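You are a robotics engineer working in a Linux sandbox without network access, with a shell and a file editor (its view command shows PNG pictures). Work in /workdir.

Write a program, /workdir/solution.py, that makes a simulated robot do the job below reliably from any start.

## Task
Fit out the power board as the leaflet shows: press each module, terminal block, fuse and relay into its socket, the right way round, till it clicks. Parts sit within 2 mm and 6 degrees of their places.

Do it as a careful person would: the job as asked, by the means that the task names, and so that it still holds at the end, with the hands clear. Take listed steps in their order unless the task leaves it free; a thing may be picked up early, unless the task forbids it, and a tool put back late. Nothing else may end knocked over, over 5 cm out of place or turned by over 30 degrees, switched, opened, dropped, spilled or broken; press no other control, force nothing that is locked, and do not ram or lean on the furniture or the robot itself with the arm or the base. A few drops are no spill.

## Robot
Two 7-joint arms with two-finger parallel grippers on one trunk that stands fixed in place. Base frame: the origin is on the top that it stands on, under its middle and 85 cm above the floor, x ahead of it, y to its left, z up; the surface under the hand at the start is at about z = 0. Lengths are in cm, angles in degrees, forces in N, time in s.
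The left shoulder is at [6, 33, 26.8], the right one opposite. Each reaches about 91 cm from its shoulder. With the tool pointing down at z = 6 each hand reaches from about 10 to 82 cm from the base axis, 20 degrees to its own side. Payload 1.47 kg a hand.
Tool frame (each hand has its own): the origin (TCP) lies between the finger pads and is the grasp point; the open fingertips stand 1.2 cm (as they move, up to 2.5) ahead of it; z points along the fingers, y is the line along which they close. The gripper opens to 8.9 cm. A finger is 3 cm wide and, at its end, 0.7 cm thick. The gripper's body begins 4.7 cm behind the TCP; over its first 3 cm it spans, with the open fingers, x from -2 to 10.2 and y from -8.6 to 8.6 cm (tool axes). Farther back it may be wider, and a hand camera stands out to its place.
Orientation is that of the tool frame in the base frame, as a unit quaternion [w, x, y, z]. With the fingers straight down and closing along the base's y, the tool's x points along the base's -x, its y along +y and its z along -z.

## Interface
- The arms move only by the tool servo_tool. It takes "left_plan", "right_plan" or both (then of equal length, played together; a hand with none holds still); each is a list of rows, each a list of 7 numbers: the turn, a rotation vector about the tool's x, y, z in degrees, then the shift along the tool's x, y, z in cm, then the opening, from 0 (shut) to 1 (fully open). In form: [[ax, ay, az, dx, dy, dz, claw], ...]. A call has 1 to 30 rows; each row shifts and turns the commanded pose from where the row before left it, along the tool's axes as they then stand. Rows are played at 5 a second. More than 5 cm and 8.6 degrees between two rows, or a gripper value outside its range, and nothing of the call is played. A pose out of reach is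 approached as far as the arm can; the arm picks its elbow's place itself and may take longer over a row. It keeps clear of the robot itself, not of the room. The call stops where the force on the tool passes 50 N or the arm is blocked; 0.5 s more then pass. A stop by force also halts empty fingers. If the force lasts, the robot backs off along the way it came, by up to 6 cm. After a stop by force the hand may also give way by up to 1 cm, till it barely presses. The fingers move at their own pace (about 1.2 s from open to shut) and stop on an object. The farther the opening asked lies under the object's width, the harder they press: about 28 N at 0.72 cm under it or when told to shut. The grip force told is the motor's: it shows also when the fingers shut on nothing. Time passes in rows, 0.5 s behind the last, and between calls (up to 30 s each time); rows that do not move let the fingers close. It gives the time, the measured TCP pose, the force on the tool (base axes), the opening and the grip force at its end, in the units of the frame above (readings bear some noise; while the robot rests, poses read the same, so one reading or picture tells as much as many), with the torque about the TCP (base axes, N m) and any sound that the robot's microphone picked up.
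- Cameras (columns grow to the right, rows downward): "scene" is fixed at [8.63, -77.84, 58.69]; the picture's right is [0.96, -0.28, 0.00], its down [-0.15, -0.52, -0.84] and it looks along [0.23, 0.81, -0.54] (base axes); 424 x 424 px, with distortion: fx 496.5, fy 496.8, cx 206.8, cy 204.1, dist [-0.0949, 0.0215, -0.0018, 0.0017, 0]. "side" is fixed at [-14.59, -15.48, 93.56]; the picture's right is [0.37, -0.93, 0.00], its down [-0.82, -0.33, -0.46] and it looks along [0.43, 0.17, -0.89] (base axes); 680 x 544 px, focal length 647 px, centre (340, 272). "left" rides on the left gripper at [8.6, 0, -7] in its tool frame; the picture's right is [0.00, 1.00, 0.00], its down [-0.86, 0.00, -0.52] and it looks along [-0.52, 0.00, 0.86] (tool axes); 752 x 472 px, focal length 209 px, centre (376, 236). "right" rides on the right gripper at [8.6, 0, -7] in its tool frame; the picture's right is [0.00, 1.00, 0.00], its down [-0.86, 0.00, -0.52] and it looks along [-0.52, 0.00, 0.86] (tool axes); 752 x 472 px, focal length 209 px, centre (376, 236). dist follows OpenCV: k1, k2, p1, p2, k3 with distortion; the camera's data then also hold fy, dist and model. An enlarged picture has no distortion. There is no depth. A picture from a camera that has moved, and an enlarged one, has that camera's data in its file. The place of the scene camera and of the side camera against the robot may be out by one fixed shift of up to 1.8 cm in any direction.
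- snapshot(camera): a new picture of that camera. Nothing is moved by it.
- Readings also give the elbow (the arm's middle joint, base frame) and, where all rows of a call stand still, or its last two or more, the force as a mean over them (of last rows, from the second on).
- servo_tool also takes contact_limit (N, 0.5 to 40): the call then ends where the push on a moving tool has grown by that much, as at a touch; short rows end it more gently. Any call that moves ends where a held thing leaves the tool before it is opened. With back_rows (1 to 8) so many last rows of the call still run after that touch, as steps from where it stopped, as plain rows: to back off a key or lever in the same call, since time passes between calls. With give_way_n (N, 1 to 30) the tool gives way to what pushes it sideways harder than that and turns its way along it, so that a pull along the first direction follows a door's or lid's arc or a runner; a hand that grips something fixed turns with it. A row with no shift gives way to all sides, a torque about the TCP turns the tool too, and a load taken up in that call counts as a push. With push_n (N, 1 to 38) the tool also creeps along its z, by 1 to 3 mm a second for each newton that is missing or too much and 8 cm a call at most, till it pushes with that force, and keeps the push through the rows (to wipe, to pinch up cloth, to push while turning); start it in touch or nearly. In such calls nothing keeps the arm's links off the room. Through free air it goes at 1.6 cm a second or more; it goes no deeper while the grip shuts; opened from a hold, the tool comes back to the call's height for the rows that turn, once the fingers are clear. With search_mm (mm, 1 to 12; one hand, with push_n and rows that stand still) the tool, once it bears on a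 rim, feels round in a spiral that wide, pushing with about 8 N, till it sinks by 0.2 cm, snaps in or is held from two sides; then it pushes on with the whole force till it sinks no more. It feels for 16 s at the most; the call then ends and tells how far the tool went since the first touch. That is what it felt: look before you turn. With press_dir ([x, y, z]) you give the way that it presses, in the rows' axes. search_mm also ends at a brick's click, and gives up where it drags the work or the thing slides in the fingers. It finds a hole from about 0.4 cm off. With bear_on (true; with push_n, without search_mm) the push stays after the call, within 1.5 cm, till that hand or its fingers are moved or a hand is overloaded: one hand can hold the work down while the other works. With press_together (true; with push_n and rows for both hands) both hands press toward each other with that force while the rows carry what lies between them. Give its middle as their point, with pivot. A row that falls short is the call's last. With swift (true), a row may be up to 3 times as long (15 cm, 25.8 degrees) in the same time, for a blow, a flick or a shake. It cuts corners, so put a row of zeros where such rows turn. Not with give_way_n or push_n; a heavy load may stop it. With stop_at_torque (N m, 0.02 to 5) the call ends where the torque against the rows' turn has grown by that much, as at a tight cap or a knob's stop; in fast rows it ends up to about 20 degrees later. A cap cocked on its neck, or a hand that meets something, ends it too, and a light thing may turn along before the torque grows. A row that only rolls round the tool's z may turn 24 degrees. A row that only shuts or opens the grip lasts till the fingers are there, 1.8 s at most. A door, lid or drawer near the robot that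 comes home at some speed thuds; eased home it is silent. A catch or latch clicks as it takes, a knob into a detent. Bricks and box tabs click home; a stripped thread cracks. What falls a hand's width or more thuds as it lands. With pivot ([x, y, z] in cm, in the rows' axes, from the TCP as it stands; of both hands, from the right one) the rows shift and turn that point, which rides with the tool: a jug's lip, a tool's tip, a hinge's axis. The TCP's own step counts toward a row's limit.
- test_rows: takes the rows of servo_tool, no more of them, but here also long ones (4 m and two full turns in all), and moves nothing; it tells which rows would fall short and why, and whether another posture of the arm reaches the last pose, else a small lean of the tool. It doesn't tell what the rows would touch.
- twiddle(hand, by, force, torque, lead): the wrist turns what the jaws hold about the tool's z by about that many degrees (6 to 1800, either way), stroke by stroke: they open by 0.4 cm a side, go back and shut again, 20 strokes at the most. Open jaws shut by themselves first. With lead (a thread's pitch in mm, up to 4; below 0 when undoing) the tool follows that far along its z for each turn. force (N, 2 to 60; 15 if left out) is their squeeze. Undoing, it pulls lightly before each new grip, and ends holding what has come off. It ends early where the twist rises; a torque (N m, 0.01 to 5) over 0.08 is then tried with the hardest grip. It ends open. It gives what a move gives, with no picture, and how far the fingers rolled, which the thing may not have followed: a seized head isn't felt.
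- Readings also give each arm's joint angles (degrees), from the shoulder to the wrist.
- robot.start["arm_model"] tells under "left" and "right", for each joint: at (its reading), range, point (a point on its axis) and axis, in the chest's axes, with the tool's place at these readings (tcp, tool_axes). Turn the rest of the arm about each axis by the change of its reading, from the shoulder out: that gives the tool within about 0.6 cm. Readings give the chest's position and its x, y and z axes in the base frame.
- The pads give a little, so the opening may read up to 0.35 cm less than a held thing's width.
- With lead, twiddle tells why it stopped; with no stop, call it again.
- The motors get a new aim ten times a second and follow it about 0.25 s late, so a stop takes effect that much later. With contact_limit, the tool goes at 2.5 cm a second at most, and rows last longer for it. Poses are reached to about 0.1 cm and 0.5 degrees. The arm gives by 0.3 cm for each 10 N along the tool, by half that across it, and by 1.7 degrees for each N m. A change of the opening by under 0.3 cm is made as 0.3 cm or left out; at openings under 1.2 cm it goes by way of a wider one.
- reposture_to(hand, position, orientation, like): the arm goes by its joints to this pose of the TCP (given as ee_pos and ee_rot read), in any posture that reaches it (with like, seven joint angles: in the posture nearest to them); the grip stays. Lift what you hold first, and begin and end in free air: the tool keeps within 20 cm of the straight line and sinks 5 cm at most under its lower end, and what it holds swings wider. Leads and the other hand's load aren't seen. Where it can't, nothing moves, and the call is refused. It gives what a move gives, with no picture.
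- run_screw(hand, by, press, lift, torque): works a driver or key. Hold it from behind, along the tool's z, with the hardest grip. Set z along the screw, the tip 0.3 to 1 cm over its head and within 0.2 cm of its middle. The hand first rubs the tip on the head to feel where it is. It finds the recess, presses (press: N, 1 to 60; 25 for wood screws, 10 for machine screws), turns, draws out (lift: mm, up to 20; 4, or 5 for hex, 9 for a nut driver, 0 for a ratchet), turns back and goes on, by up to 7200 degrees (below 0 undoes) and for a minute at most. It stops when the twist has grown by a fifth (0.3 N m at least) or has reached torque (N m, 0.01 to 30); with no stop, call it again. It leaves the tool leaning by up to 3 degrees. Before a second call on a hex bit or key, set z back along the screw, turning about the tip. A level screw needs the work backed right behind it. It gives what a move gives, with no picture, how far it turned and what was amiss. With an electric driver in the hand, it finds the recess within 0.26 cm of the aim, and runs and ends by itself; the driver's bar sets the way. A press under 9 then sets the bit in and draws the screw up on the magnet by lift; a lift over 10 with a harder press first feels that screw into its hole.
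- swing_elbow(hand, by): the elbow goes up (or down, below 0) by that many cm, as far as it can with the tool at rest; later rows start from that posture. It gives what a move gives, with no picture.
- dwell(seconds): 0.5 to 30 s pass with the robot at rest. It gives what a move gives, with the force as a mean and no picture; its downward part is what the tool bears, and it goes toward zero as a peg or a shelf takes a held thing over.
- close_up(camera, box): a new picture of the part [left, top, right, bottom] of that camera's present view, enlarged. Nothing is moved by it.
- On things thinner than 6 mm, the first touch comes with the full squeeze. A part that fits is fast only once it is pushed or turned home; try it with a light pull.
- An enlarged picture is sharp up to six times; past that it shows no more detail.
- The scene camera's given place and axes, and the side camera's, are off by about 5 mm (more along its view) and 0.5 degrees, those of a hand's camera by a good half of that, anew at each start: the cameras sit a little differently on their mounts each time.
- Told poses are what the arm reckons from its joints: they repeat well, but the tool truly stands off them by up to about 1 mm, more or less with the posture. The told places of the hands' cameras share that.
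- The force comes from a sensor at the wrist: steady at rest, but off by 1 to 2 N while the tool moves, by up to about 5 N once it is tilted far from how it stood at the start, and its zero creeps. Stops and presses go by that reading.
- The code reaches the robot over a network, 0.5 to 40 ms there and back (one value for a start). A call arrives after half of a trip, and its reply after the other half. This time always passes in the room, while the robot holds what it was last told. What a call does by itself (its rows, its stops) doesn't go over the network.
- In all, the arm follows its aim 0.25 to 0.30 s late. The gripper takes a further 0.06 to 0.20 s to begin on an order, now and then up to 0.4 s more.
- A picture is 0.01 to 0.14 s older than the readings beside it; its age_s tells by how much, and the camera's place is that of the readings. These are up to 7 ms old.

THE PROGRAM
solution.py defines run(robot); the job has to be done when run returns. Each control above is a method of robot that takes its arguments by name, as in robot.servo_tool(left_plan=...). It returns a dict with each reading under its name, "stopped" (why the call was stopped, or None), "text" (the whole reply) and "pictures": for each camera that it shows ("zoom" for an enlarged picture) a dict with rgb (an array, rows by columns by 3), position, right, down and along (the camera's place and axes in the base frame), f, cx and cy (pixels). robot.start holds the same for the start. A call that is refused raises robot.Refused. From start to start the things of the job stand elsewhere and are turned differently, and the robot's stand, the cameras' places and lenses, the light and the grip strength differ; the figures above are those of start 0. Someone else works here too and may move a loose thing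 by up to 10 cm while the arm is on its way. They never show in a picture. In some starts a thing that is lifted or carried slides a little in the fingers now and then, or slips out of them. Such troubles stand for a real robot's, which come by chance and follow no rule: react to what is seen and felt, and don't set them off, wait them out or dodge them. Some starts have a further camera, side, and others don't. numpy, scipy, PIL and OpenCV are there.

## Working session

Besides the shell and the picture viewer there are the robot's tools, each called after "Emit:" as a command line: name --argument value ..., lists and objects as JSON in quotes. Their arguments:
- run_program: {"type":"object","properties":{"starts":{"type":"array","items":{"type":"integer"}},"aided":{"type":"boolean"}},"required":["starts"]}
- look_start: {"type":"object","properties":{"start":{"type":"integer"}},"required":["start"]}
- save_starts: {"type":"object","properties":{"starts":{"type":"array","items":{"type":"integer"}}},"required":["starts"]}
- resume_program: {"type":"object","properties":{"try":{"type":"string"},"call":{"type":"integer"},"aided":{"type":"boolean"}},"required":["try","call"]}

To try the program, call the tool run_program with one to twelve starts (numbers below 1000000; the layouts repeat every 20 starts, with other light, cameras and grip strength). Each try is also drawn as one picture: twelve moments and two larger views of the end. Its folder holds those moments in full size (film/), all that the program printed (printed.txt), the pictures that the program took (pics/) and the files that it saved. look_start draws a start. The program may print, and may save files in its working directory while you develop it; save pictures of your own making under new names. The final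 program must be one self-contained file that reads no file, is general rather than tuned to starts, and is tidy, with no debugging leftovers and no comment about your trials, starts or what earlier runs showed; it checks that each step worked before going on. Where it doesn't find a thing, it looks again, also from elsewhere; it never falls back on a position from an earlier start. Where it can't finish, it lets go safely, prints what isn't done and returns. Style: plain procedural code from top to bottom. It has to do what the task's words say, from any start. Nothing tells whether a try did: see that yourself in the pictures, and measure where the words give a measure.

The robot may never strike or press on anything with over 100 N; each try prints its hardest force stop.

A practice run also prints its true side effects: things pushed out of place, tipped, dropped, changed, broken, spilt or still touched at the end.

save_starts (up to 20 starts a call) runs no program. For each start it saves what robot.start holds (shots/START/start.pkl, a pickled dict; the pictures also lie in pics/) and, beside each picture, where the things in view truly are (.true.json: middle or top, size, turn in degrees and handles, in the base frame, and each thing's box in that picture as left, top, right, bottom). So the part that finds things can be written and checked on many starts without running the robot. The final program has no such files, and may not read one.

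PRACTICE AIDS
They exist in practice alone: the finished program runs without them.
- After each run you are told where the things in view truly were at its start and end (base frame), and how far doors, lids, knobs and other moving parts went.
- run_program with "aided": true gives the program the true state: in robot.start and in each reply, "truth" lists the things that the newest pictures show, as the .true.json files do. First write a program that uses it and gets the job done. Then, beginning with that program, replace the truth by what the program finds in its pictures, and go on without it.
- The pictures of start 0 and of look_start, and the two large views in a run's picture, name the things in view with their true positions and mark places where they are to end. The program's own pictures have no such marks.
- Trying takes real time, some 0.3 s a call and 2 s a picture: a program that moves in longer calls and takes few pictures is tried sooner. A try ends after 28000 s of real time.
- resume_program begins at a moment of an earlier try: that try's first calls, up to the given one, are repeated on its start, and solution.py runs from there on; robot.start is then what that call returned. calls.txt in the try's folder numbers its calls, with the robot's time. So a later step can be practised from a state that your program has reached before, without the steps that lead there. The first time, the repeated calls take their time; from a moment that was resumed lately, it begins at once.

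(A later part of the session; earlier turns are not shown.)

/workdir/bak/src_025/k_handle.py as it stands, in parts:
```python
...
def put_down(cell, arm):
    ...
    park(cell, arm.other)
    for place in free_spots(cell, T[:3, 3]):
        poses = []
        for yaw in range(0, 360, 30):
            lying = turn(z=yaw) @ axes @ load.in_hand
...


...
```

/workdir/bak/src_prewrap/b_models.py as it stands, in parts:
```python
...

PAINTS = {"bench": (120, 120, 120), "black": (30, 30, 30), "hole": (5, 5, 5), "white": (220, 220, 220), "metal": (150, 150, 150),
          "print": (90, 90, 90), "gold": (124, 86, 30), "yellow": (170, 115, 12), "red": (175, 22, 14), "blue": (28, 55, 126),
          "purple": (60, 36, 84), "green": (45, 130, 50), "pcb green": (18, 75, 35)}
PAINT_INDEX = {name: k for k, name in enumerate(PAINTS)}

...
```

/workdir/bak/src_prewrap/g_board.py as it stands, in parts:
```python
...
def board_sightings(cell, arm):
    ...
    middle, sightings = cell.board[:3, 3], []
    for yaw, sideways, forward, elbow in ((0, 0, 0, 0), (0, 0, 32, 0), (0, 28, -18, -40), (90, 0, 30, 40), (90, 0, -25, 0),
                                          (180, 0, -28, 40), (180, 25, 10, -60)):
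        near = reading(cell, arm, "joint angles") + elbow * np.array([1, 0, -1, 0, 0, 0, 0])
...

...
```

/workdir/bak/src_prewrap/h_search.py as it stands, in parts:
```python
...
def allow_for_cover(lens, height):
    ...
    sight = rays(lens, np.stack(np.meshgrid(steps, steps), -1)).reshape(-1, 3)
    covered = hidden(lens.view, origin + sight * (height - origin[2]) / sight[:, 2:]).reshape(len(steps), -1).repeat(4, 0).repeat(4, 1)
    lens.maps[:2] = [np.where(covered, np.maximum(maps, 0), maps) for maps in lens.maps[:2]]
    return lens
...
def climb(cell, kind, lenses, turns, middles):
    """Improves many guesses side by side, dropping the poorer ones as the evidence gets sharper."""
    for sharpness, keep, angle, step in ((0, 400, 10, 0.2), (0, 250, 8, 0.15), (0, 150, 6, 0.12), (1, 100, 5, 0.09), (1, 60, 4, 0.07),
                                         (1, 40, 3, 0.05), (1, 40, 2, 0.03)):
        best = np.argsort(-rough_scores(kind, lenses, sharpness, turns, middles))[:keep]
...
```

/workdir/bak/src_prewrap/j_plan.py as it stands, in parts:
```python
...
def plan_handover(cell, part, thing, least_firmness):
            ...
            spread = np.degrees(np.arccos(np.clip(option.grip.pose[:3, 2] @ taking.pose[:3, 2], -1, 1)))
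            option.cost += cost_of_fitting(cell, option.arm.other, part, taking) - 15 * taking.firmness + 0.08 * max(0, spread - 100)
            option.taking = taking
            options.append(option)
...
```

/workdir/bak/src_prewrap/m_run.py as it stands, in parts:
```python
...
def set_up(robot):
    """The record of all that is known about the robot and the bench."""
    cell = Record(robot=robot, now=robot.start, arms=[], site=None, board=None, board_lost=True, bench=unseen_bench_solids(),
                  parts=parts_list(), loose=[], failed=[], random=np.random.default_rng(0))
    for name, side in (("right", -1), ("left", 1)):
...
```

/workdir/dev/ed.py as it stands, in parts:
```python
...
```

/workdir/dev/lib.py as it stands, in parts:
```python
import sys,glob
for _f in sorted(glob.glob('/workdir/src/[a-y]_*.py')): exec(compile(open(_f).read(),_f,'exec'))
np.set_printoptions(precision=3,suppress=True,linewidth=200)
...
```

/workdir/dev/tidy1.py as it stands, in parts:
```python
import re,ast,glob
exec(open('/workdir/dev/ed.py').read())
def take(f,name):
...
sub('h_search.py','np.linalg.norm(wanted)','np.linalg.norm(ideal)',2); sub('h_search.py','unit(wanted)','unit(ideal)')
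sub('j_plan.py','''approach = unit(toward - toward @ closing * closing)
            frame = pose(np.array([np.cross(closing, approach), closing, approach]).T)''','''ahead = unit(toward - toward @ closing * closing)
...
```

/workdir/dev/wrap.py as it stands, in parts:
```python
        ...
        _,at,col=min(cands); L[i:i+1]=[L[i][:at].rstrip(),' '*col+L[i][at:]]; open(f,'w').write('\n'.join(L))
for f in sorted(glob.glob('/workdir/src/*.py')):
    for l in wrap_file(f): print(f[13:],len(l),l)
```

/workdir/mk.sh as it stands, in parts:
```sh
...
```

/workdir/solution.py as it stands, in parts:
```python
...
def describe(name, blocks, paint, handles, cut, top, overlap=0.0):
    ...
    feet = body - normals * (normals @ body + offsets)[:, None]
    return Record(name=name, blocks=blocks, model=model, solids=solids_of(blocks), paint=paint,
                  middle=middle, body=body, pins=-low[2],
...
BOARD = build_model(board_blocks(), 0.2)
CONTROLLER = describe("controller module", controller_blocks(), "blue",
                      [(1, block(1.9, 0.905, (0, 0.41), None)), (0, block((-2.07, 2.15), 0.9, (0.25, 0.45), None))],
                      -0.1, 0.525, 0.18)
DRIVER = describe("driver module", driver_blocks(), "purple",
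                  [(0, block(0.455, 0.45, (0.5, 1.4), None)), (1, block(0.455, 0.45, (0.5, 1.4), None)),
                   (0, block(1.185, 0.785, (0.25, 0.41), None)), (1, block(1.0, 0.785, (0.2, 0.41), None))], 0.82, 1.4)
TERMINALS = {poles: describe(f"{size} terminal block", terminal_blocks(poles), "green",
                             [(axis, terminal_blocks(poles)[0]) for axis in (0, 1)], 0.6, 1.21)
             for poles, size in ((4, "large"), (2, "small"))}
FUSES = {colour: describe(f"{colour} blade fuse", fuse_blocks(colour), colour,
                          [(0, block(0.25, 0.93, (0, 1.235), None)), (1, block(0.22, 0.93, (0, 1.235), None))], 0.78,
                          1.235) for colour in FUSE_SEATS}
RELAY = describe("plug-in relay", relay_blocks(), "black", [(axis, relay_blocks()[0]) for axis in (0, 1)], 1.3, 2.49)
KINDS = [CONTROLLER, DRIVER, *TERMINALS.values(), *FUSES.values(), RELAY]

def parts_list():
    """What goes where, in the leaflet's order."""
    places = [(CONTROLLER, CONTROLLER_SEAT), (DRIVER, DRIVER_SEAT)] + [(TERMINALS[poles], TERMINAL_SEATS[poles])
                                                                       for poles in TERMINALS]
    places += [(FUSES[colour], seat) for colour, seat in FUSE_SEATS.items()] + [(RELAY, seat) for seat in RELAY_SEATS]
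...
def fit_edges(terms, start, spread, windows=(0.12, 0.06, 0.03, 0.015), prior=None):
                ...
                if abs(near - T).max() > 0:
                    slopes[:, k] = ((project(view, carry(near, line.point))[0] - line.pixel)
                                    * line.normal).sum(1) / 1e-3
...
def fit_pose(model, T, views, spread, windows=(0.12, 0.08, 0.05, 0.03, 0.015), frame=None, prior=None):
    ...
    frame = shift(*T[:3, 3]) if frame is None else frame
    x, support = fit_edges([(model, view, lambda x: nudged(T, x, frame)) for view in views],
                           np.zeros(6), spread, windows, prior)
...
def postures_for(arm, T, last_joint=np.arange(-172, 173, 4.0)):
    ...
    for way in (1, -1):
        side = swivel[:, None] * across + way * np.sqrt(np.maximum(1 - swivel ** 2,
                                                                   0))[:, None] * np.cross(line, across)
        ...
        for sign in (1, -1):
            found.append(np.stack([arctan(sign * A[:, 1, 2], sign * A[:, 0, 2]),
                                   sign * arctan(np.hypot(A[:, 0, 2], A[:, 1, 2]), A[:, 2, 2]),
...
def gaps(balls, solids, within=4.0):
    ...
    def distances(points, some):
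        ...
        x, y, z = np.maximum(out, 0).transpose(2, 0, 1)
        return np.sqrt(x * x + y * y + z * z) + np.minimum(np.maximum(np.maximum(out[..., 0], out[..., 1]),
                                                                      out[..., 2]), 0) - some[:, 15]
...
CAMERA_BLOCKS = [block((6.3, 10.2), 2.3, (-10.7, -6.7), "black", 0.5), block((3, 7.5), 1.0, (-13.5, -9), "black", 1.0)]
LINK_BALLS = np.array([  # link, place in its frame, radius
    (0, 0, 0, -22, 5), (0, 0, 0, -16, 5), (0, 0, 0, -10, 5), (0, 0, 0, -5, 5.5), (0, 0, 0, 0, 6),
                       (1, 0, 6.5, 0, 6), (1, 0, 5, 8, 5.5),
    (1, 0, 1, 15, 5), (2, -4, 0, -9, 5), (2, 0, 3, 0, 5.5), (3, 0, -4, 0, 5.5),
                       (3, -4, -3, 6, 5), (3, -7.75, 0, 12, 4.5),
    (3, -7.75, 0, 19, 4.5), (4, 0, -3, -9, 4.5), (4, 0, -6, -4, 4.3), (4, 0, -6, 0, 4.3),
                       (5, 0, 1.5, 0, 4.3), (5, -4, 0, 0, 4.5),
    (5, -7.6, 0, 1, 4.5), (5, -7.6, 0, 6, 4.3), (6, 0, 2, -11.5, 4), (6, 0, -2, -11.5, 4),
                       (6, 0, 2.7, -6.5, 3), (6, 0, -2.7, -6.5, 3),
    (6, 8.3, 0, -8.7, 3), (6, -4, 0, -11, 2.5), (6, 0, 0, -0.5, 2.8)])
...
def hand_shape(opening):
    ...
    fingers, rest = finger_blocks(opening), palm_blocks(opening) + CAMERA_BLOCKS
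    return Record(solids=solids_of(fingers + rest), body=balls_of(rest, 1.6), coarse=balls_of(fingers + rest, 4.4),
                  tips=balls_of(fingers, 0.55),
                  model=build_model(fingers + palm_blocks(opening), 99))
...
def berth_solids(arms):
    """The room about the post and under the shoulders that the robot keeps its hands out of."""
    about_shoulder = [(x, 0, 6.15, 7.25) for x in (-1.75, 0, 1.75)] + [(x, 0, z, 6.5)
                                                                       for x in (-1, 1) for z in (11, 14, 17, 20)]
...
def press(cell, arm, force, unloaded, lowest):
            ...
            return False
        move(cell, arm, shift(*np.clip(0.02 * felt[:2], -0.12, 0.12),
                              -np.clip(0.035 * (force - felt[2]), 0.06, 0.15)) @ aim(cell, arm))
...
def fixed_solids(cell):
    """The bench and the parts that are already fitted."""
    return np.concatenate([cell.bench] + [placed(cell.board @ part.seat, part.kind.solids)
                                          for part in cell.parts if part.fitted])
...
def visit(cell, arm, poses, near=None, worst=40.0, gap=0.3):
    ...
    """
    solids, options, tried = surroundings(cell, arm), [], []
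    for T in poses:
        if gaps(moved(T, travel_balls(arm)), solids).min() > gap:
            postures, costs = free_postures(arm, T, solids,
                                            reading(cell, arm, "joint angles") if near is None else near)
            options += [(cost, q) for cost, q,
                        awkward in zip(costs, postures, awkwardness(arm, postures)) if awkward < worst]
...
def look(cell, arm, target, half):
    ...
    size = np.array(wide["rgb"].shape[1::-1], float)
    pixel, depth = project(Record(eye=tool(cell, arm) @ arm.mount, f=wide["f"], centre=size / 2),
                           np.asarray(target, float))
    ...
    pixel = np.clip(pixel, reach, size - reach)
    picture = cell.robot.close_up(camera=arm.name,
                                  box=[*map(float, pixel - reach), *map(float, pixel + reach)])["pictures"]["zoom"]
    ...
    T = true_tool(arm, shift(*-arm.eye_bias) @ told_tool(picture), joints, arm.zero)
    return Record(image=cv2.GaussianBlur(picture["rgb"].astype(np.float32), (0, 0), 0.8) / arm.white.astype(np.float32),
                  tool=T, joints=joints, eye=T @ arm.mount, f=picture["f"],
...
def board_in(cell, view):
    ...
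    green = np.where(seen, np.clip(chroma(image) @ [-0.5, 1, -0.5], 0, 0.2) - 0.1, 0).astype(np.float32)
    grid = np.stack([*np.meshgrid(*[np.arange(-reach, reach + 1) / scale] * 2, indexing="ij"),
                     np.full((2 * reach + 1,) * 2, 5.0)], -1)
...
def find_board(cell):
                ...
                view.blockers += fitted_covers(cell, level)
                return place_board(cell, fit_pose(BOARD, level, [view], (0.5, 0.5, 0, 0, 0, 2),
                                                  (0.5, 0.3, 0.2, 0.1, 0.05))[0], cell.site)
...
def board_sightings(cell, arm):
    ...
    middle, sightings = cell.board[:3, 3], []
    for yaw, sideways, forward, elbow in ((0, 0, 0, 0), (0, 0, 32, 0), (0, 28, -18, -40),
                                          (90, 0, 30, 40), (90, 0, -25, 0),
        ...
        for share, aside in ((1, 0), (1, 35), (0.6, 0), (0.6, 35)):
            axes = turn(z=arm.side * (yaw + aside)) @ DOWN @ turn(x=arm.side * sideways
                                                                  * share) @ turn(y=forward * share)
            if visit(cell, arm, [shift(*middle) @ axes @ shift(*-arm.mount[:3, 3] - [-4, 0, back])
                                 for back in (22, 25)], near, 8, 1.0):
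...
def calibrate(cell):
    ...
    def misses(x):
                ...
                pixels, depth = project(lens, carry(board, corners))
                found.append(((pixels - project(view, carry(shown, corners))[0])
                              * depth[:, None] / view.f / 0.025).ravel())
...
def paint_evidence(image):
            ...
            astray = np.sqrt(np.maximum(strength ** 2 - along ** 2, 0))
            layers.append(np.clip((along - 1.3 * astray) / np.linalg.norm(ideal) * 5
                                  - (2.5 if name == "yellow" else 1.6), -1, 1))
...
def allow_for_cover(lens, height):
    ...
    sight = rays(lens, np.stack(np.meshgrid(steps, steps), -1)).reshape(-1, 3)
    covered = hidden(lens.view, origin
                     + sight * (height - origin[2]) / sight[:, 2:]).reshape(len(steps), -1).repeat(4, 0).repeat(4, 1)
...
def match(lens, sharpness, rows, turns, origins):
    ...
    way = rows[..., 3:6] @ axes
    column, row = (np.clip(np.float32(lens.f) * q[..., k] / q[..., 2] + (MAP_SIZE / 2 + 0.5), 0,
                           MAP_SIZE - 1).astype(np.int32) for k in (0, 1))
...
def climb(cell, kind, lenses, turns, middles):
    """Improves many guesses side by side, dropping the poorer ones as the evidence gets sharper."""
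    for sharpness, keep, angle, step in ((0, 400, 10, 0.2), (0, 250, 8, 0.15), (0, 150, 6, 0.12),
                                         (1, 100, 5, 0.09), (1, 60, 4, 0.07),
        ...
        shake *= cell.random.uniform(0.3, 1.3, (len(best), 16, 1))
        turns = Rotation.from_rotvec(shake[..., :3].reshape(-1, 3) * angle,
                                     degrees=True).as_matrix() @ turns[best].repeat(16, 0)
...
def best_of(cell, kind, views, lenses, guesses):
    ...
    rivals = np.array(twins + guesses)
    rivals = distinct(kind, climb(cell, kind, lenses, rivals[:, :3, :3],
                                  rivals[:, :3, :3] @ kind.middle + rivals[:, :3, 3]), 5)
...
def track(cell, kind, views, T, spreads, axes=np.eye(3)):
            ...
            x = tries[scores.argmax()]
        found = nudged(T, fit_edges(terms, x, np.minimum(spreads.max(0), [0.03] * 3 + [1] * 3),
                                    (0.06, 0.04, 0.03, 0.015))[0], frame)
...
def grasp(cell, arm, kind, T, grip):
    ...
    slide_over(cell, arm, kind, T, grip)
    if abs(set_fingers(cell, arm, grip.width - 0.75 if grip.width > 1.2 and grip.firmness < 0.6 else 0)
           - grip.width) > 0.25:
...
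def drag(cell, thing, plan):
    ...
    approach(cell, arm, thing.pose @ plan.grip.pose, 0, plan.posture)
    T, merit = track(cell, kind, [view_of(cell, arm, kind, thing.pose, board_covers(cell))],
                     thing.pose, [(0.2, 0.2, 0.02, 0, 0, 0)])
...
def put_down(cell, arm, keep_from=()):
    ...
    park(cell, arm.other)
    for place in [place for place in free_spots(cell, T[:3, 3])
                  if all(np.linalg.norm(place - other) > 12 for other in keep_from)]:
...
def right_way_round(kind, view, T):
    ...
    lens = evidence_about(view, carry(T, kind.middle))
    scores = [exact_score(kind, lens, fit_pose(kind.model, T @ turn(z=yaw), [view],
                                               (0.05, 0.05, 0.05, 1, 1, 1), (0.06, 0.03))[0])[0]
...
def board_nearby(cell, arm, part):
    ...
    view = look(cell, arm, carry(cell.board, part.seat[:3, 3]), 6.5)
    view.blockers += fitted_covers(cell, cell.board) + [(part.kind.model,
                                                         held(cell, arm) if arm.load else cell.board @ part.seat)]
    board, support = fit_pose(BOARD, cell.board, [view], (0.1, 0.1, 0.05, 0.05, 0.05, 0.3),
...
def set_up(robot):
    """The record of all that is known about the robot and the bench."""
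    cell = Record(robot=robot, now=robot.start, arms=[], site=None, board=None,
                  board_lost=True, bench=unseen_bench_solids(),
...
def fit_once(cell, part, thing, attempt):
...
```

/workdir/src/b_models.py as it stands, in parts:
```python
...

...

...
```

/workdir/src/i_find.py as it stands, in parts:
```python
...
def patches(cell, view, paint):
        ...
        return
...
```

```bash
cd /workdir && cat >> dev/ed.py <<'E'
def st(start,new,count=1):
    """replace count whole statements, the first of which begins with the text start, in whichever file has it"""
    import ast,glob,textwrap
    hits=[]
    for f in glob.glob('/workdir/src/*.py'):
        s=open(f).read(); L=s.split('\n')
        for n in ast.walk(ast.parse(s)):
            for body in (getattr(n,'body',None),getattr(n,'orelse',None)):
                if isinstance(body,list):
                    for k,m in enumerate(body):
                        if isinstance(m,ast.stmt) and L[m.lineno-1].strip().startswith(start): hits.append((f,L,m,body[k+max(count,1)-1]))
    assert len(hits)==1,(start,len(hits))
    f,L,m,last=hits[0]
    end=last.end_lineno if count else m.body[0].lineno-1     # count 0: only the head of a compound statement
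    L[m.lineno-1:end]=textwrap.indent(new.strip('\n'),' '*m.col_offset).split('\n'); open(f,'w').write('\n'.join(L))
E
cat > dev/tidy2.py <<'E'
exec(open('/workdir/dev/ed.py').read())
st('PAINTS = ','''PAINTS = {"bench": (120, 120, 120), "black": (30, 30, 30), "hole": (5, 5, 5), "white": (220, 220, 220),
          "metal": (150, 150, 150), "print": (90, 90, 90), "gold": (124, 86, 30), "yellow": (170, 115, 12),
          "red": (175, 22, 14), "blue": (28, 55, 126), "purple": (60, 36, 84), "green": (45, 130, 50),
          "pcb green": (18, 75, 35)}''')
st('return Record(name=name, blocks=blocks','''return Record(name=name, blocks=blocks, model=model, solids=solids_of(blocks), paint=paint, templates=None,
              middle=middle, body=body, pins=-low[2], corners=corners[hull.vertices], radius=radius,
              rests_on=normals[(feet @ normals.T + offsets).max(1) < 1e-3], sure=max(3.0, 1.05 * radius ** 2),
              handles=handles, cut=cut, top=top, overlap=overlap, either_way="fuse" in name)''')
st('CONTROLLER = ','''CONTROLLER = describe("controller module", controller_blocks(), "blue",
                      [(1, block(1.9, 0.905, (0, 0.41))), (0, block((-2.07, 2.15), 0.9, (0.25, 0.45)))],
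                      cut=-0.1, top=0.525, overlap=0.18)
DRIVER = describe("driver module", driver_blocks(), "purple",
                  [(0, block(0.455, 0.45, (0.5, 1.4))), (1, block(0.455, 0.45, (0.5, 1.4))),
                   (0, block(1.185, 0.785, (0.25, 0.41))), (1, block(1.0, 0.785, (0.2, 0.41)))], cut=0.82, top=1.4)
TERMINALS = {poles: describe(f"{size} terminal block", terminal_blocks(poles), "green",
                             [(axis, terminal_blocks(poles)[0]) for axis in (0, 1)], cut=0.6, top=1.21)
             for poles, size in ((4, "large"), (2, "small"))}
FUSES = {colour: describe(f"{colour} blade fuse", fuse_blocks(colour), colour,
                          [(0, block(0.25, 0.93, (0, 1.235))), (1, block(0.22, 0.93, (0, 1.235)))], cut=0.78, top=1.235)
         for colour in FUSE_SEATS}
RELAY = describe("plug-in relay", relay_blocks(), "black",
                 [(axis, relay_blocks()[0]) for axis in (0, 1)], cut=1.3, top=2.49)''',5)
sub('b_models.py','def block(xs, ys, zs, paint, bevel','def block(xs, ys, zs, paint=None, bevel')
st('places = [(CONTROLLER,','''places = [(CONTROLLER, CONTROLLER_SEAT), (DRIVER, DRIVER_SEAT)]
places += [(TERMINALS[poles], TERMINAL_SEATS[poles]) for poles in TERMINALS]''')
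st('slopes[:, k] = ','''change = project(view, carry(near, line.point))[0] - line.pixel
slopes[:, k] = (change * line.normal).sum(1) / 1e-3''')
st('x, support = fit_edges([(model','''terms = [(model, view, lambda x: nudged(T, x, frame)) for view in views]
x, support = fit_edges(terms, np.zeros(6), spread, windows, prior)''')
st('side = swivel[:, None]','''rest = way * np.sqrt(np.maximum(1 - swivel ** 2, 0))
side = swivel[:, None] * across + rest[:, None] * np.cross(line, across)''')
st('found.append(np.stack([arctan(sign','''shoulder = [arctan(sign * A[:, 1, 2], sign * A[:, 0, 2]),
            sign * arctan(np.hypot(A[:, 0, 2], A[:, 1, 2]), A[:, 2, 2]),
            arctan(sign * A[:, 2, 1], -sign * A[:, 2, 0])]
hand = [arctan(-B[:, 0, 1], B[:, 1, 1]), arctan(-B[:, 2, 0], B[:, 2, 2]), last_joint]
found.append(np.stack([*shoulder, elbow, *hand], 1)[possible])''')
st('return np.sqrt(x * x','''inside = np.minimum(np.maximum(np.maximum(out[..., 0], out[..., 1]), out[..., 2]), 0)
return np.sqrt(x * x + y * y + z * z) + inside - some[:, 15]''')
st('LINK_BALLS = ','''LINK_BALLS = np.array([  # link, place in its frame, radius
    (0, 0, 0, -22, 5), (0, 0, 0, -16, 5), (0, 0, 0, -10, 5), (0, 0, 0, -5, 5.5), (0, 0, 0, 0, 6),
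    (1, 0, 6.5, 0, 6), (1, 0, 5, 8, 5.5), (1, 0, 1, 15, 5),
    (2, -4, 0, -9, 5), (2, 0, 3, 0, 5.5),
    (3, 0, -4, 0, 5.5), (3, -4, -3, 6, 5), (3, -7.75, 0, 12, 4.5), (3, -7.75, 0, 19, 4.5),
    (4, 0, -3, -9, 4.5), (4, 0, -6, -4, 4.3), (4, 0, -6, 0, 4.3),
    (5, 0, 1.5, 0, 4.3), (5, -4, 0, 0, 4.5), (5, -7.6, 0, 1, 4.5), (5, -7.6, 0, 6, 4.3),
    (6, 0, 2, -11.5, 4), (6, 0, -2, -11.5, 4), (6, 0, 2.7, -6.5, 3), (6, 0, -2.7, -6.5, 3),
    (6, 8.3, 0, -8.7, 3), (6, -4, 0, -11, 2.5), (6, 0, 0, -0.5, 2.8)])''')
st('return Record(solids=solids_of(fingers','''return Record(solids=solids_of(fingers + rest), body=balls_of(rest, 1.6), coarse=balls_of(fingers + rest, 4.4),
              tips=balls_of(fingers, 0.55), model=build_model(fingers + palm_blocks(opening), 99))''')
st('about_shoulder = ','''balls = [(x, 0, 6.15, 7.25) for x in (-1.75, 0, 1.75)] + [(x, 0, z, 6.5) for x in (-1, 1) for z in (11, 14, 17, 20)]
under_shoulders = [np.add(balls, [*arm.shoulder[:2], 0, 0]) for arm in arms]
return as_solids(np.concatenate([[(0, 0, 4.1, 5.6)]] + under_shoulders))''',2)
st('move(cell, arm, shift(*np.clip(0.02','''sideways, down = np.clip(0.02 * felt[:2], -0.12, 0.12), np.clip(0.035 * (force - felt[2]), 0.06, 0.15)
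move(cell, arm, shift(*sideways, -down) @ aim(cell, arm))''')
st('return np.concatenate([cell.bench] + [placed','''fitted = [placed(cell.board @ part.seat, part.kind.solids) for part in cell.parts if part.fitted]
return np.concatenate([cell.bench] + fitted)''')
st('options += [(cost, q) for cost, q,','''handy = awkwardness(arm, postures) < worst
options += zip(costs[handy], postures[handy])''')
st('postures, costs = free_postures(arm, T, solids,','postures, costs = free_postures(arm, T, solids, near)')
st('solids, options, tried = ','''solids, options, tried = surroundings(cell, arm), [], []
near = reading(cell, arm, "joint angles") if near is None else near''')
st('pixel, depth = project(Record(eye=tool','''lens = Record(eye=tool(cell, arm) @ arm.mount, f=wide["f"], centre=size / 2)
pixel, depth = project(lens, np.asarray(target, float))''')
st('picture = cell.robot.close_up','''box = [*map(float, pixel - reach), *map(float, pixel + reach)]
picture = cell.robot.close_up(camera=arm.name, box=box)["pictures"]["zoom"]''')
st('return Record(image=cv2.GaussianBlur','''image = cv2.GaussianBlur(picture["rgb"].astype(np.float32), (0, 0), 0.8) / arm.white.astype(np.float32)
return Record(image=image, tool=T, joints=joints, eye=T @ arm.mount, f=picture["f"],
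              centre=np.array([picture["cx"], picture["cy"]]) - 0.5,
              blockers=[(hand_shape(round(arm.opening, 1)).model, T)], shadowless=False)''')
st('grid = np.stack([*np.meshgrid','''steps = np.arange(-reach, reach + 1) / scale
above = np.array(list(itertools.product(steps, steps, [5.0])))
box = first_hit(BOARD, above, np.broadcast_to([0, 0, -1.0], above.shape))[0].reshape(len(steps), -1)''',2)
st('return place_board(cell, fit_pose','''board, _ = fit_pose(BOARD, level, [view], (0.5, 0.5, 0, 0, 0, 2), (0.5, 0.3, 0.2, 0.1, 0.05))
return place_board(cell, board, cell.site)''')
st('for yaw, sideways, forward, elbow in','''for yaw, sideways, forward, elbow in ((0, 0, 0, 0), (0, 0, 32, 0), (0, 28, -18, -40), (90, 0, 30, 40),
                                      (90, 0, -25, 0), (180, 0, -28, 40), (180, 25, 10, -60)):''',0)
st('axes = turn(z=arm.side * (yaw + aside))','''axes = turn(z=arm.side * (yaw + aside)) @ DOWN
axes = axes @ turn(x=arm.side * sideways * share) @ turn(y=forward * share)
poses = [shift(*middle) @ axes @ shift(*-arm.mount[:3, 3] - [-4, 0, back]) for back in (22, 25)]''')
st('if visit(cell, arm, [shift(*middle)','if visit(cell, arm, poses, near, worst=8, gap=1.0):',0)
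st('found.append(((pixels','''off = pixels - project(view, carry(shown, corners))[0]
found.append((off * depth[:, None] / view.f / 0.025).ravel())''')
st('layers.append(np.clip((along','''needed = 2.5 if name == "yellow" else 1.6
layers.append(np.clip((along - 1.3 * astray) / np.linalg.norm(ideal) * 5 - needed, -1, 1))''')
st('covered = hidden(lens.view','''covered = hidden(lens.view, origin + sight * (height - origin[2]) / sight[:, 2:])
covered = covered.reshape(len(steps), -1).repeat(4, 0).repeat(4, 1)''')
st('column, row = (np.clip','''column, row = (np.float32(lens.f) * q[..., k] / q[..., 2] + (MAP_SIZE / 2 + 0.5) for k in (0, 1))
column, row = (np.clip(pixel, 0, MAP_SIZE - 1).astype(np.int32) for pixel in (column, row))''')
st('for sharpness, keep, angle, step in','''for sharpness, keep, angle, step in ((0, 400, 10, 0.2), (0, 250, 8, 0.15), (0, 150, 6, 0.12), (1, 100, 5, 0.09),
                                     (1, 60, 4, 0.07), (1, 40, 3, 0.05), (1, 40, 2, 0.03)):''',0)
st('turns = Rotation.from_rotvec(shake','''twists = Rotation.from_rotvec(shake[..., :3].reshape(-1, 3) * angle, degrees=True).as_matrix()
turns = twists @ turns[best].repeat(16, 0)''')
st('rivals = distinct(kind, climb','''turns, origins = rivals[:, :3, :3], rivals[:, :3, 3]
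rivals = distinct(kind, climb(cell, kind, lenses, turns, turns @ kind.middle + origins), 5)''')
st('found = nudged(T, fit_edges','''x, _ = fit_edges(terms, x, np.minimum(spreads.max(0), [0.03] * 3 + [1] * 3), (0.06, 0.04, 0.03, 0.015))
found = nudged(T, x, frame)''')
st('for model, T in [(BOARD, cell.board)]','for model, T in board_covers(cell):',0)
st('if not visit(cell, arm,\n'.strip()+'XX','',1) if 0 else None
sub('i_find.py','''    if not visit(cell, arm,
                 [shift(x, y, 35) @ upright @ shift(*-arm.mount[:3, 3]) for x in (13 + yaw / 20, 16, 19, 23)], worst=8):''','''    poses = [shift(x, y, 35) @ upright @ shift(*-arm.mount[:3, 3]) for x in (13 + yaw / 20, 16, 19, 23)]
    if not visit(cell, arm, poses, worst=8):''')
st('best = max((pose_in(cell, kind, views','''kinds = [kind for kind in KINDS if kind.paint == thing.kind.paint and wanted(cell, kind)]
best = max((pose_in(cell, kind, views, target, 0.9) for kind in kinds), key=lambda found: found.score)''')
st('if not (doubtful and strip','''untried = all(np.linalg.norm(middle_of(thing) - place) > 1.5 for place in tried)
if untried and not (doubtful and strip in [None] + plan[:4]):''',0)
st('return [Record(pose=frame @ shift(xs[k]','''return [Record(pose=frame @ shift(xs[k], 0, tips[k] - fingertip(width)), width=width,
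               opening=max(width + 2 * play, 1.3), firmness=firmness[k]) for k in best]''')
st('others += [other for other in likely','''others += [other for other in likely[:count]
           if other is not thing and rank(cell, other) > 0.7 * other.kind.sure]''')
st('return np.concatenate([fixed_solids(cell)] + [placed(other','''loose = [placed(other.pose, other.kind.solids) for other in others_than(cell, thing)]
return np.concatenate([fixed_solids(cell)] + loose)''')
st('return placed(inverse(thing.pose),','''solids = np.concatenate([solids_around(cell, thing), cell.berth])
return placed(inverse(thing.pose), close_to(middle_of(thing), solids))''')
st('options = pickups(cell, thing,','''firm = sorted([grip for grip in grips if grip.firmness > 0.25], key=lambda grip: -grip.firmness)
options = pickups(cell, thing, firm, 16)''')
st('return [grip for grip in grips if grip.firmness > max(0.4','''return [grip for grip in grips if grip.firmness > max(0.4, grips[0].firmness - 0.2)
        and abs(grip.pose[:2, 3]).max() < 0.1 and grip.opening > grip.width + 1]''')
st('if min(gaps(moved(grips[k].pose','''between = [gaps(moved(grips[k].pose, shapes[k].body), placed(grips[1 - k].pose, shapes[1 - k].solids)).min()
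           for k in (0, 1)]
if min(between) < 0.4:''',0)
st('T = shift(*place) @ turn(z=cell.random','''yaw, tilt = cell.random.uniform(-50, 50), cell.random.uniform(-1, 1, 2) * (30, 45)
T = shift(*place) @ turn(z=yaw) @ turn(*tilt) @ level''')
st('option.cost += cost_of_fitting(cell, option.arm.other','''option.cost += cost_of_fitting(cell, option.arm.other, part, taking)
option.cost += 0.08 * max(0, spread - 100) - 15 * taking.firmness''')
st('for option in sorted(options, key=lambda option: option.cost)[:14]','''for option in sorted(options, key=lambda option: option.cost)[:14]:
    if option.cost < np.inf and len(planned) < 4:
        option.meeting = plan_meeting(cell, option.arm, option.grip, option.taking)
        planned += [option] if option.meeting else []''')
st('for place in places[(places[:, 0] > 17)','''elsewhere = np.linalg.norm((places - near)[:, :2], axis=1) > 4
for place in places[(places[:, 0] > 17) & ~on_board(cell, places, 2) & elsewhere]:''',0)
st('firmness = grip.firmness - 0.006','''T, firmness = inverse(thing.pose) @ level @ grip.pose, grip.firmness - 0.006 * askew
grips += [Record(pose=T @ turn(z=flip), width=grip.width, opening=grip.opening, firmness=firmness)
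          for flip in (0, 180) if grip.firmness > 0.2]''',2)
st('if all(gaps(moved(T, tips) + step','''clear = all(gaps(moved(T, tips) + step, solids, 0.5).min() > 0.12 for step in steps)
if clear and gaps(moved(T, tips), own).min() > -0.15:''',0)
st('for option in pickups(cell, thing,\n'.strip()+'','',1) if 0 else None
sub('j_plan.py','''        for option in pickups(cell, thing,
                              touches_on(thing, way, np.concatenate([solids, cell.stand, cell.berth])), 16):''','''        touches = touches_on(thing, way, np.concatenate([solids, cell.stand, cell.berth]))
        for option in pickups(cell, thing, touches, 16):''')
st('if abs(set_fingers(cell, arm, grip.width - 0.75','''width = set_fingers(cell, arm, grip.width - 0.75 if grip.width > 1.2 and grip.firmness < 0.6 else 0)
if abs(width - grip.width) > 0.25:''',0)
st('T, merit = track(cell, kind, [view_of(cell, arm, kind, thing.pose','''view = view_of(cell, arm, kind, thing.pose, board_covers(cell))
T, merit = track(cell, kind, [view], thing.pose, [(0.2, 0.2, 0.02, 0, 0, 0)])''')
st('for place in [place for place in free_spots','''for place in free_spots(cell, T[:3, 3]):
    if any(np.linalg.norm(place - other) <= 12 for other in keep_from):
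        continue''',0)
st('scores = [exact_score(kind, lens, fit_pose','''fits = [fit_pose(kind.model, T @ turn(z=yaw), [view], (0.05, 0.05, 0.05, 1, 1, 1), (0.06, 0.03))[0]
        for yaw in (0, 90, 180, 270)]
scores = [exact_score(kind, lens, fit)[0] for fit in fits]''')
st('view.blockers += fitted_covers(cell, cell.board) + [(part','''view.blockers += fitted_covers(cell, cell.board)
view.blockers.append((part.kind.model, held(cell, arm) if arm.load else cell.board @ part.seat))''')
st('cell = Record(robot=robot','''cell = Record(robot=robot, now=robot.start, arms=[], site=None, board=None, board_lost=True,
              bench=unseen_bench_solids(), parts=parts_list(), loose=[], failed=[], random=np.random.default_rng(0))''')
st('plan = None if stuck else','''least_firmness = 0.1 if part.shifted else 0.2
plan = None if stuck else plan_direct(cell, part, thing) or plan_handover(cell, part, thing, least_firmness)''')
import glob,re
for f in glob.glob('/workdir/src/*.py'):
    s=open(f).read(); s2=s.replace('), None)','))')
    s2=re.sub(r'(block\([^\n]*?\)), None, ([0-9.]+)\)',r'\1, bevel=\2)',s2)
    if s2!=s:
        open(f,'w').write(s2)
        for a,b in zip(s.split('\n'),s2.split('\n')):
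            if a!=b and 'block(' not in a: print('CHECK',f,a)
E
python3 dev/tidy2.py; ./mk.sh | grep -v "unused local"; awk 'length>120' solution.py; python3 dev/lint.py | tail -n +2; grep -n "None)" solution.py
```

```text
CHECK /workdir/src/f_move.py                                if way_gap(arm, branch[-1], via, solids, ceiling + attempt / 8) > needed), None))
CHECK /workdir/src/j_plan.py                             (tip - 9, tip - back), None))
CHECK /workdir/src/j_plan.py     return next(iter(pickups(cell, thing, sorted(grips, key=lambda grip: -grip.firmness), 16)), None)
2331 solution.py
imports
undefined: set() unused: {'inner', 'edge_colour', 'fuse_blocks', 'terminal_blocks'}
344:def fit_edges(terms, start, spread, windows=(0.12, 0.06, 0.03, 0.015), prior=None):
393:def fit_pose(model, T, views, spread, windows=(0.12, 0.08, 0.05, 0.03, 0.015), frame=None, prior=None):
572:@functools.lru_cache(maxsize=None)
700:    stopped = cell.now["stopped"] or (OUT_OF_REACH if OUT_OF_REACH in cell.now["text"] else None)
1166:def template(kind, eye, count=None):
1398:def scan(cell, y, yaw, kind_on_board=None):
1481:    plan = [(part.last_seen, 0, kind if abs(part.last_seen - middle) < 10 else None)]
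1482:    plan += [(strip, 0, None) for strip in strips if abs(strip - part.last_seen) > 4] + [(middle, 0, kind)]
1647:                    found.append(Record(arm=arm, grip=grip, posture=posture, cost=cost, taking=None))
1661:    return min((option for option in options if option.cost < np.inf), key=lambda option: option.cost, default=None)
1729:    return min(planned, key=lambda option: option.cost + option.meeting.cost, default=None)
1743:    solids, spots = np.concatenate([solids_around(cell, None), cell.stand]), []
2021:            if cost_at(cell, arm, goal, arm.opening, solids_around(cell, None))[0] < 8:
2216:            for arm in sorted(cell.arms, key=lambda arm: arm.load is not None):
```

```bash
cd /workdir && python3 - <<'E'
exec(open('/workdir/dev/ed.py').read())
sub('f_move.py','ceiling + attempt / 8) > needed)))','ceiling + attempt / 8) > needed), None))')
sub('j_plan.py','key=lambda grip: -grip.firmness), 16)))','key=lambda grip: -grip.firmness), 16)), None)')
E
grep -n "next(" src/*.py; ./mk.sh | grep -v "unused local"; cat dev/fcases.py | head -30; cat dev/t_drag.py | head -20; ls runs/026_start101 | head
```

```text
src/f_move.py:188:            links.append(next((branch for branch in nearest
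src/j_plan.py:272:    return next(iter(pickups(cell, thing, sorted(grips, key=lambda grip: -grip.firmness), 16)), None)
2331 solution.py
imports
undefined: set() unused: {'edge_colour', 'inner', 'terminal_blocks', 'fuse_blocks'}
from lib import *
import pickle,time,sys,json
from multiprocessing import Pool
from boards import BX
START=pickle.load(open('/workdir/shots/0/start.pkl','rb'))
def things(k):
    T={}
    for f in glob.glob(f'/workdir/shots/{k}/pics/*.true.json'):
        for t in json.load(open(f))['things']: T[(t['name'],tuple(t['centre']))]=t
    return list(T.values())
def flat(cell,kind,xy,yaw):
    R=turn(z=yaw+90)@turn(y=87); T=shift(*np.r_[xy,0]-carry(R,kind.middle))@R
    c=carry(T,kind.corners); return shift(z=ground(cell,np.array([[*xy,0.]]))[0]-c[:,2].min())@T
def mk(k,colour,flip):
    cell=set_up(Record(start=START)); B=shift(*BX[k],2.08); place_board(cell,B,B); me=None
    order=list(FUSES)
    for p in cell.parts: p.fitted=p.kind is not RELAY and not any(p.kind is FUSES[c] for c in order[order.index(colour):])
    for t in things(k):
        c=np.array(t['centre'])
        if t['name']=='plug-in relay': cell.loose.append(Record(kind=RELAY,pose=shift(*c-RELAY.middle)@turn(z=t['yaw']),score=12))
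        for col in order[order.index(colour):]:
            if t['name']==col+' blade fuse':
                K=FUSES[col]; P=shift(*c-K.middle) if c[2]==2.2 else flat(cell,K,c[:2],t['yaw']+180*flip)
                cell.loose.append(Record(kind=K,pose=P,score=9))
                if col==colour: me=cell.loose[-1] if c[2] in(.2,1.1) else None
    return cell,me,next(p for p in cell.parts if p.kind is FUSES[colour])
def gs(g): return f"ax{abs(g.pose[:3,1]).argmax()} f{g.firmness:.2f}"
CASES=[(k,c,f) for k in range(20) for c in FUSES for f in (0,1)]
from t_cross import *
import time
def rep(cell,th):
    t=time.time(); W=ways_out(cell,th); t1=time.time(); p=plan_drag(cell,th); t2=time.time()
    return f"ways {len(W)} {W[0][:2].round(1) if W else ''} {t1-t:.1f}s | "+(f"{p.arm.name} way {p.way[:2].round(1)} f {p.grip.firmness:.2f} z {(th.pose@p.grip.pose)[:3,2].round(2)} cost {p.cost:.1f}" if p else 'NONE')+f" {t2-t1:.1f}s"
def one(seed):
    cell,part,th,b,name,xy,T=case(seed)
    return f"{seed} {name} {middle_of(th).round(1)} "+rep(cell,th)
if __name__=='__main__':
    for r in Pool(2).map(one,[int(a) for a in sys.argv[1:]],1): print(r)
calls.txt
dev.txt
film
film.png
log.pkl
pics
printed.txt
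solution.py
```

```bash
cd /workdir/dev && export OMP_NUM_THREADS=1 OPENBLAS_NUM_THREADS=1 && sed -i "s#glob.glob('/workdir/src/\[a-y\]_\*.py')#glob.glob(__import__('os').environ.get('SRC','/workdir/src')+'/[a-y]_*.py')#" lib.py && cat > t_same.py <<'E'
from t_cross import *
import hashlib
def h(*a): return hashlib.md5(np.round(np.concatenate([np.ravel(x) for x in a]).astype(float),4).tobytes()).hexdigest()[:6]
def ph(p): return None if p is None else (p.arm.name,h(p.grip.pose,p.posture,p.cost))
for seed in (1,2,3,5,8,13):
    cell,part,th,b,name,xy,T=case(seed); cell.failed=[]
    print(seed,ph(plan_direct(cell,part,th)),ph(plan_handover(cell,part,th,.2)),ph(plan_pinch(cell,th)),ph(plan_drag(cell,th)),h(*free_spots(cell,middle_of(th))))
V=load2('026_start101'); cell=set_up(Record(start=START)); place_board(cell,V[-1].board,V[-1].board)
print(h(cell.bench,cell.stand,cell.berth),[h(k.solids,k.rests_on,k.cut,k.top,k.overlap,k.sure,*[b.low+b.high for _,b in k.handles]) for k in KINDS])
print(h(*board_in(cell,V[0])))
for v in [v for v in V if v.caller.startswith('scan')][:2]:
    for kind in KINDS:
        for p in patches(cell,v,kind.paint)[:1]:
            r=pose_in(cell,kind,[v],p,.9); print(kind.name,h(r.pose,r.score,r.lead),h(*track(cell,kind,[v],r.pose,[(.2,.2,.2,0,0,0)])),right_way_round(kind,v,r.pose))
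E
(SRC=/workdir/bak/src_032 python3 t_same.py > /tmp/a.txt 2>&1 &  python3 t_same.py > /tmp/b.txt 2>&1; wait); diff /tmp/a.txt /tmp/b.txt && echo SAME; cut -c1-150 /tmp/b.txt
```

```text
SAME
1 None None ('right', '710654') ('right', 'edd377') bebe37
2 None None ('right', 'c32a0a') ('right', 'e85857') dc79ee
3 ('left', 'c8baba') None ('right', '2ad4db') ('right', '291c01') 4ae0d5
5 None None ('left', 'e0b17a') ('left', '392587') 10bfc6
8 None ('right', 'ba1a18') ('right', '4b6565') ('right', '64e239') ddd12e
13 ('left', 'de39ce') None ('left', '070742') ('left', '956d74') eac227
e711d1 ['0ce2c6', 'ba36e9', '4b1dda', '9fe228', 'f3d069', 'f3d069', 'f3d069', 'c4c1bd']
cd4b67
controller module ba4e44 643f1c True
driver module ac2789 a61be9 False
large terminal block d76d2b 08c11d True
small terminal block b29182 6f4c26 True
red blade fuse fc0a09 e48934 True
blue blade fuse 529da8 b0c4cf True
yellow blade fuse b9aa36 b38586 True
plug-in relay 85ee8e 1fb029 True
controller module 809827 47bd6d True
large terminal block be4be5 5b2672 True
small terminal block 319235 2ade62 True
red blade fuse 9d3431 ae8344 True
blue blade fuse 9b199d c51337 True
yellow blade fuse 88612e cb0898 True
plug-in relay 80d431 ab884d True
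```

```bash
cd /workdir && cp -r src bak/src_033 && ./mk.sh devlog.py devrun.py | grep -v "unused local"
```

```text
2417 solution.py
imports
undefined: set() unused: {'edge_colour', 'terminal_blocks', 'fuse_blocks', 'inner'}
```

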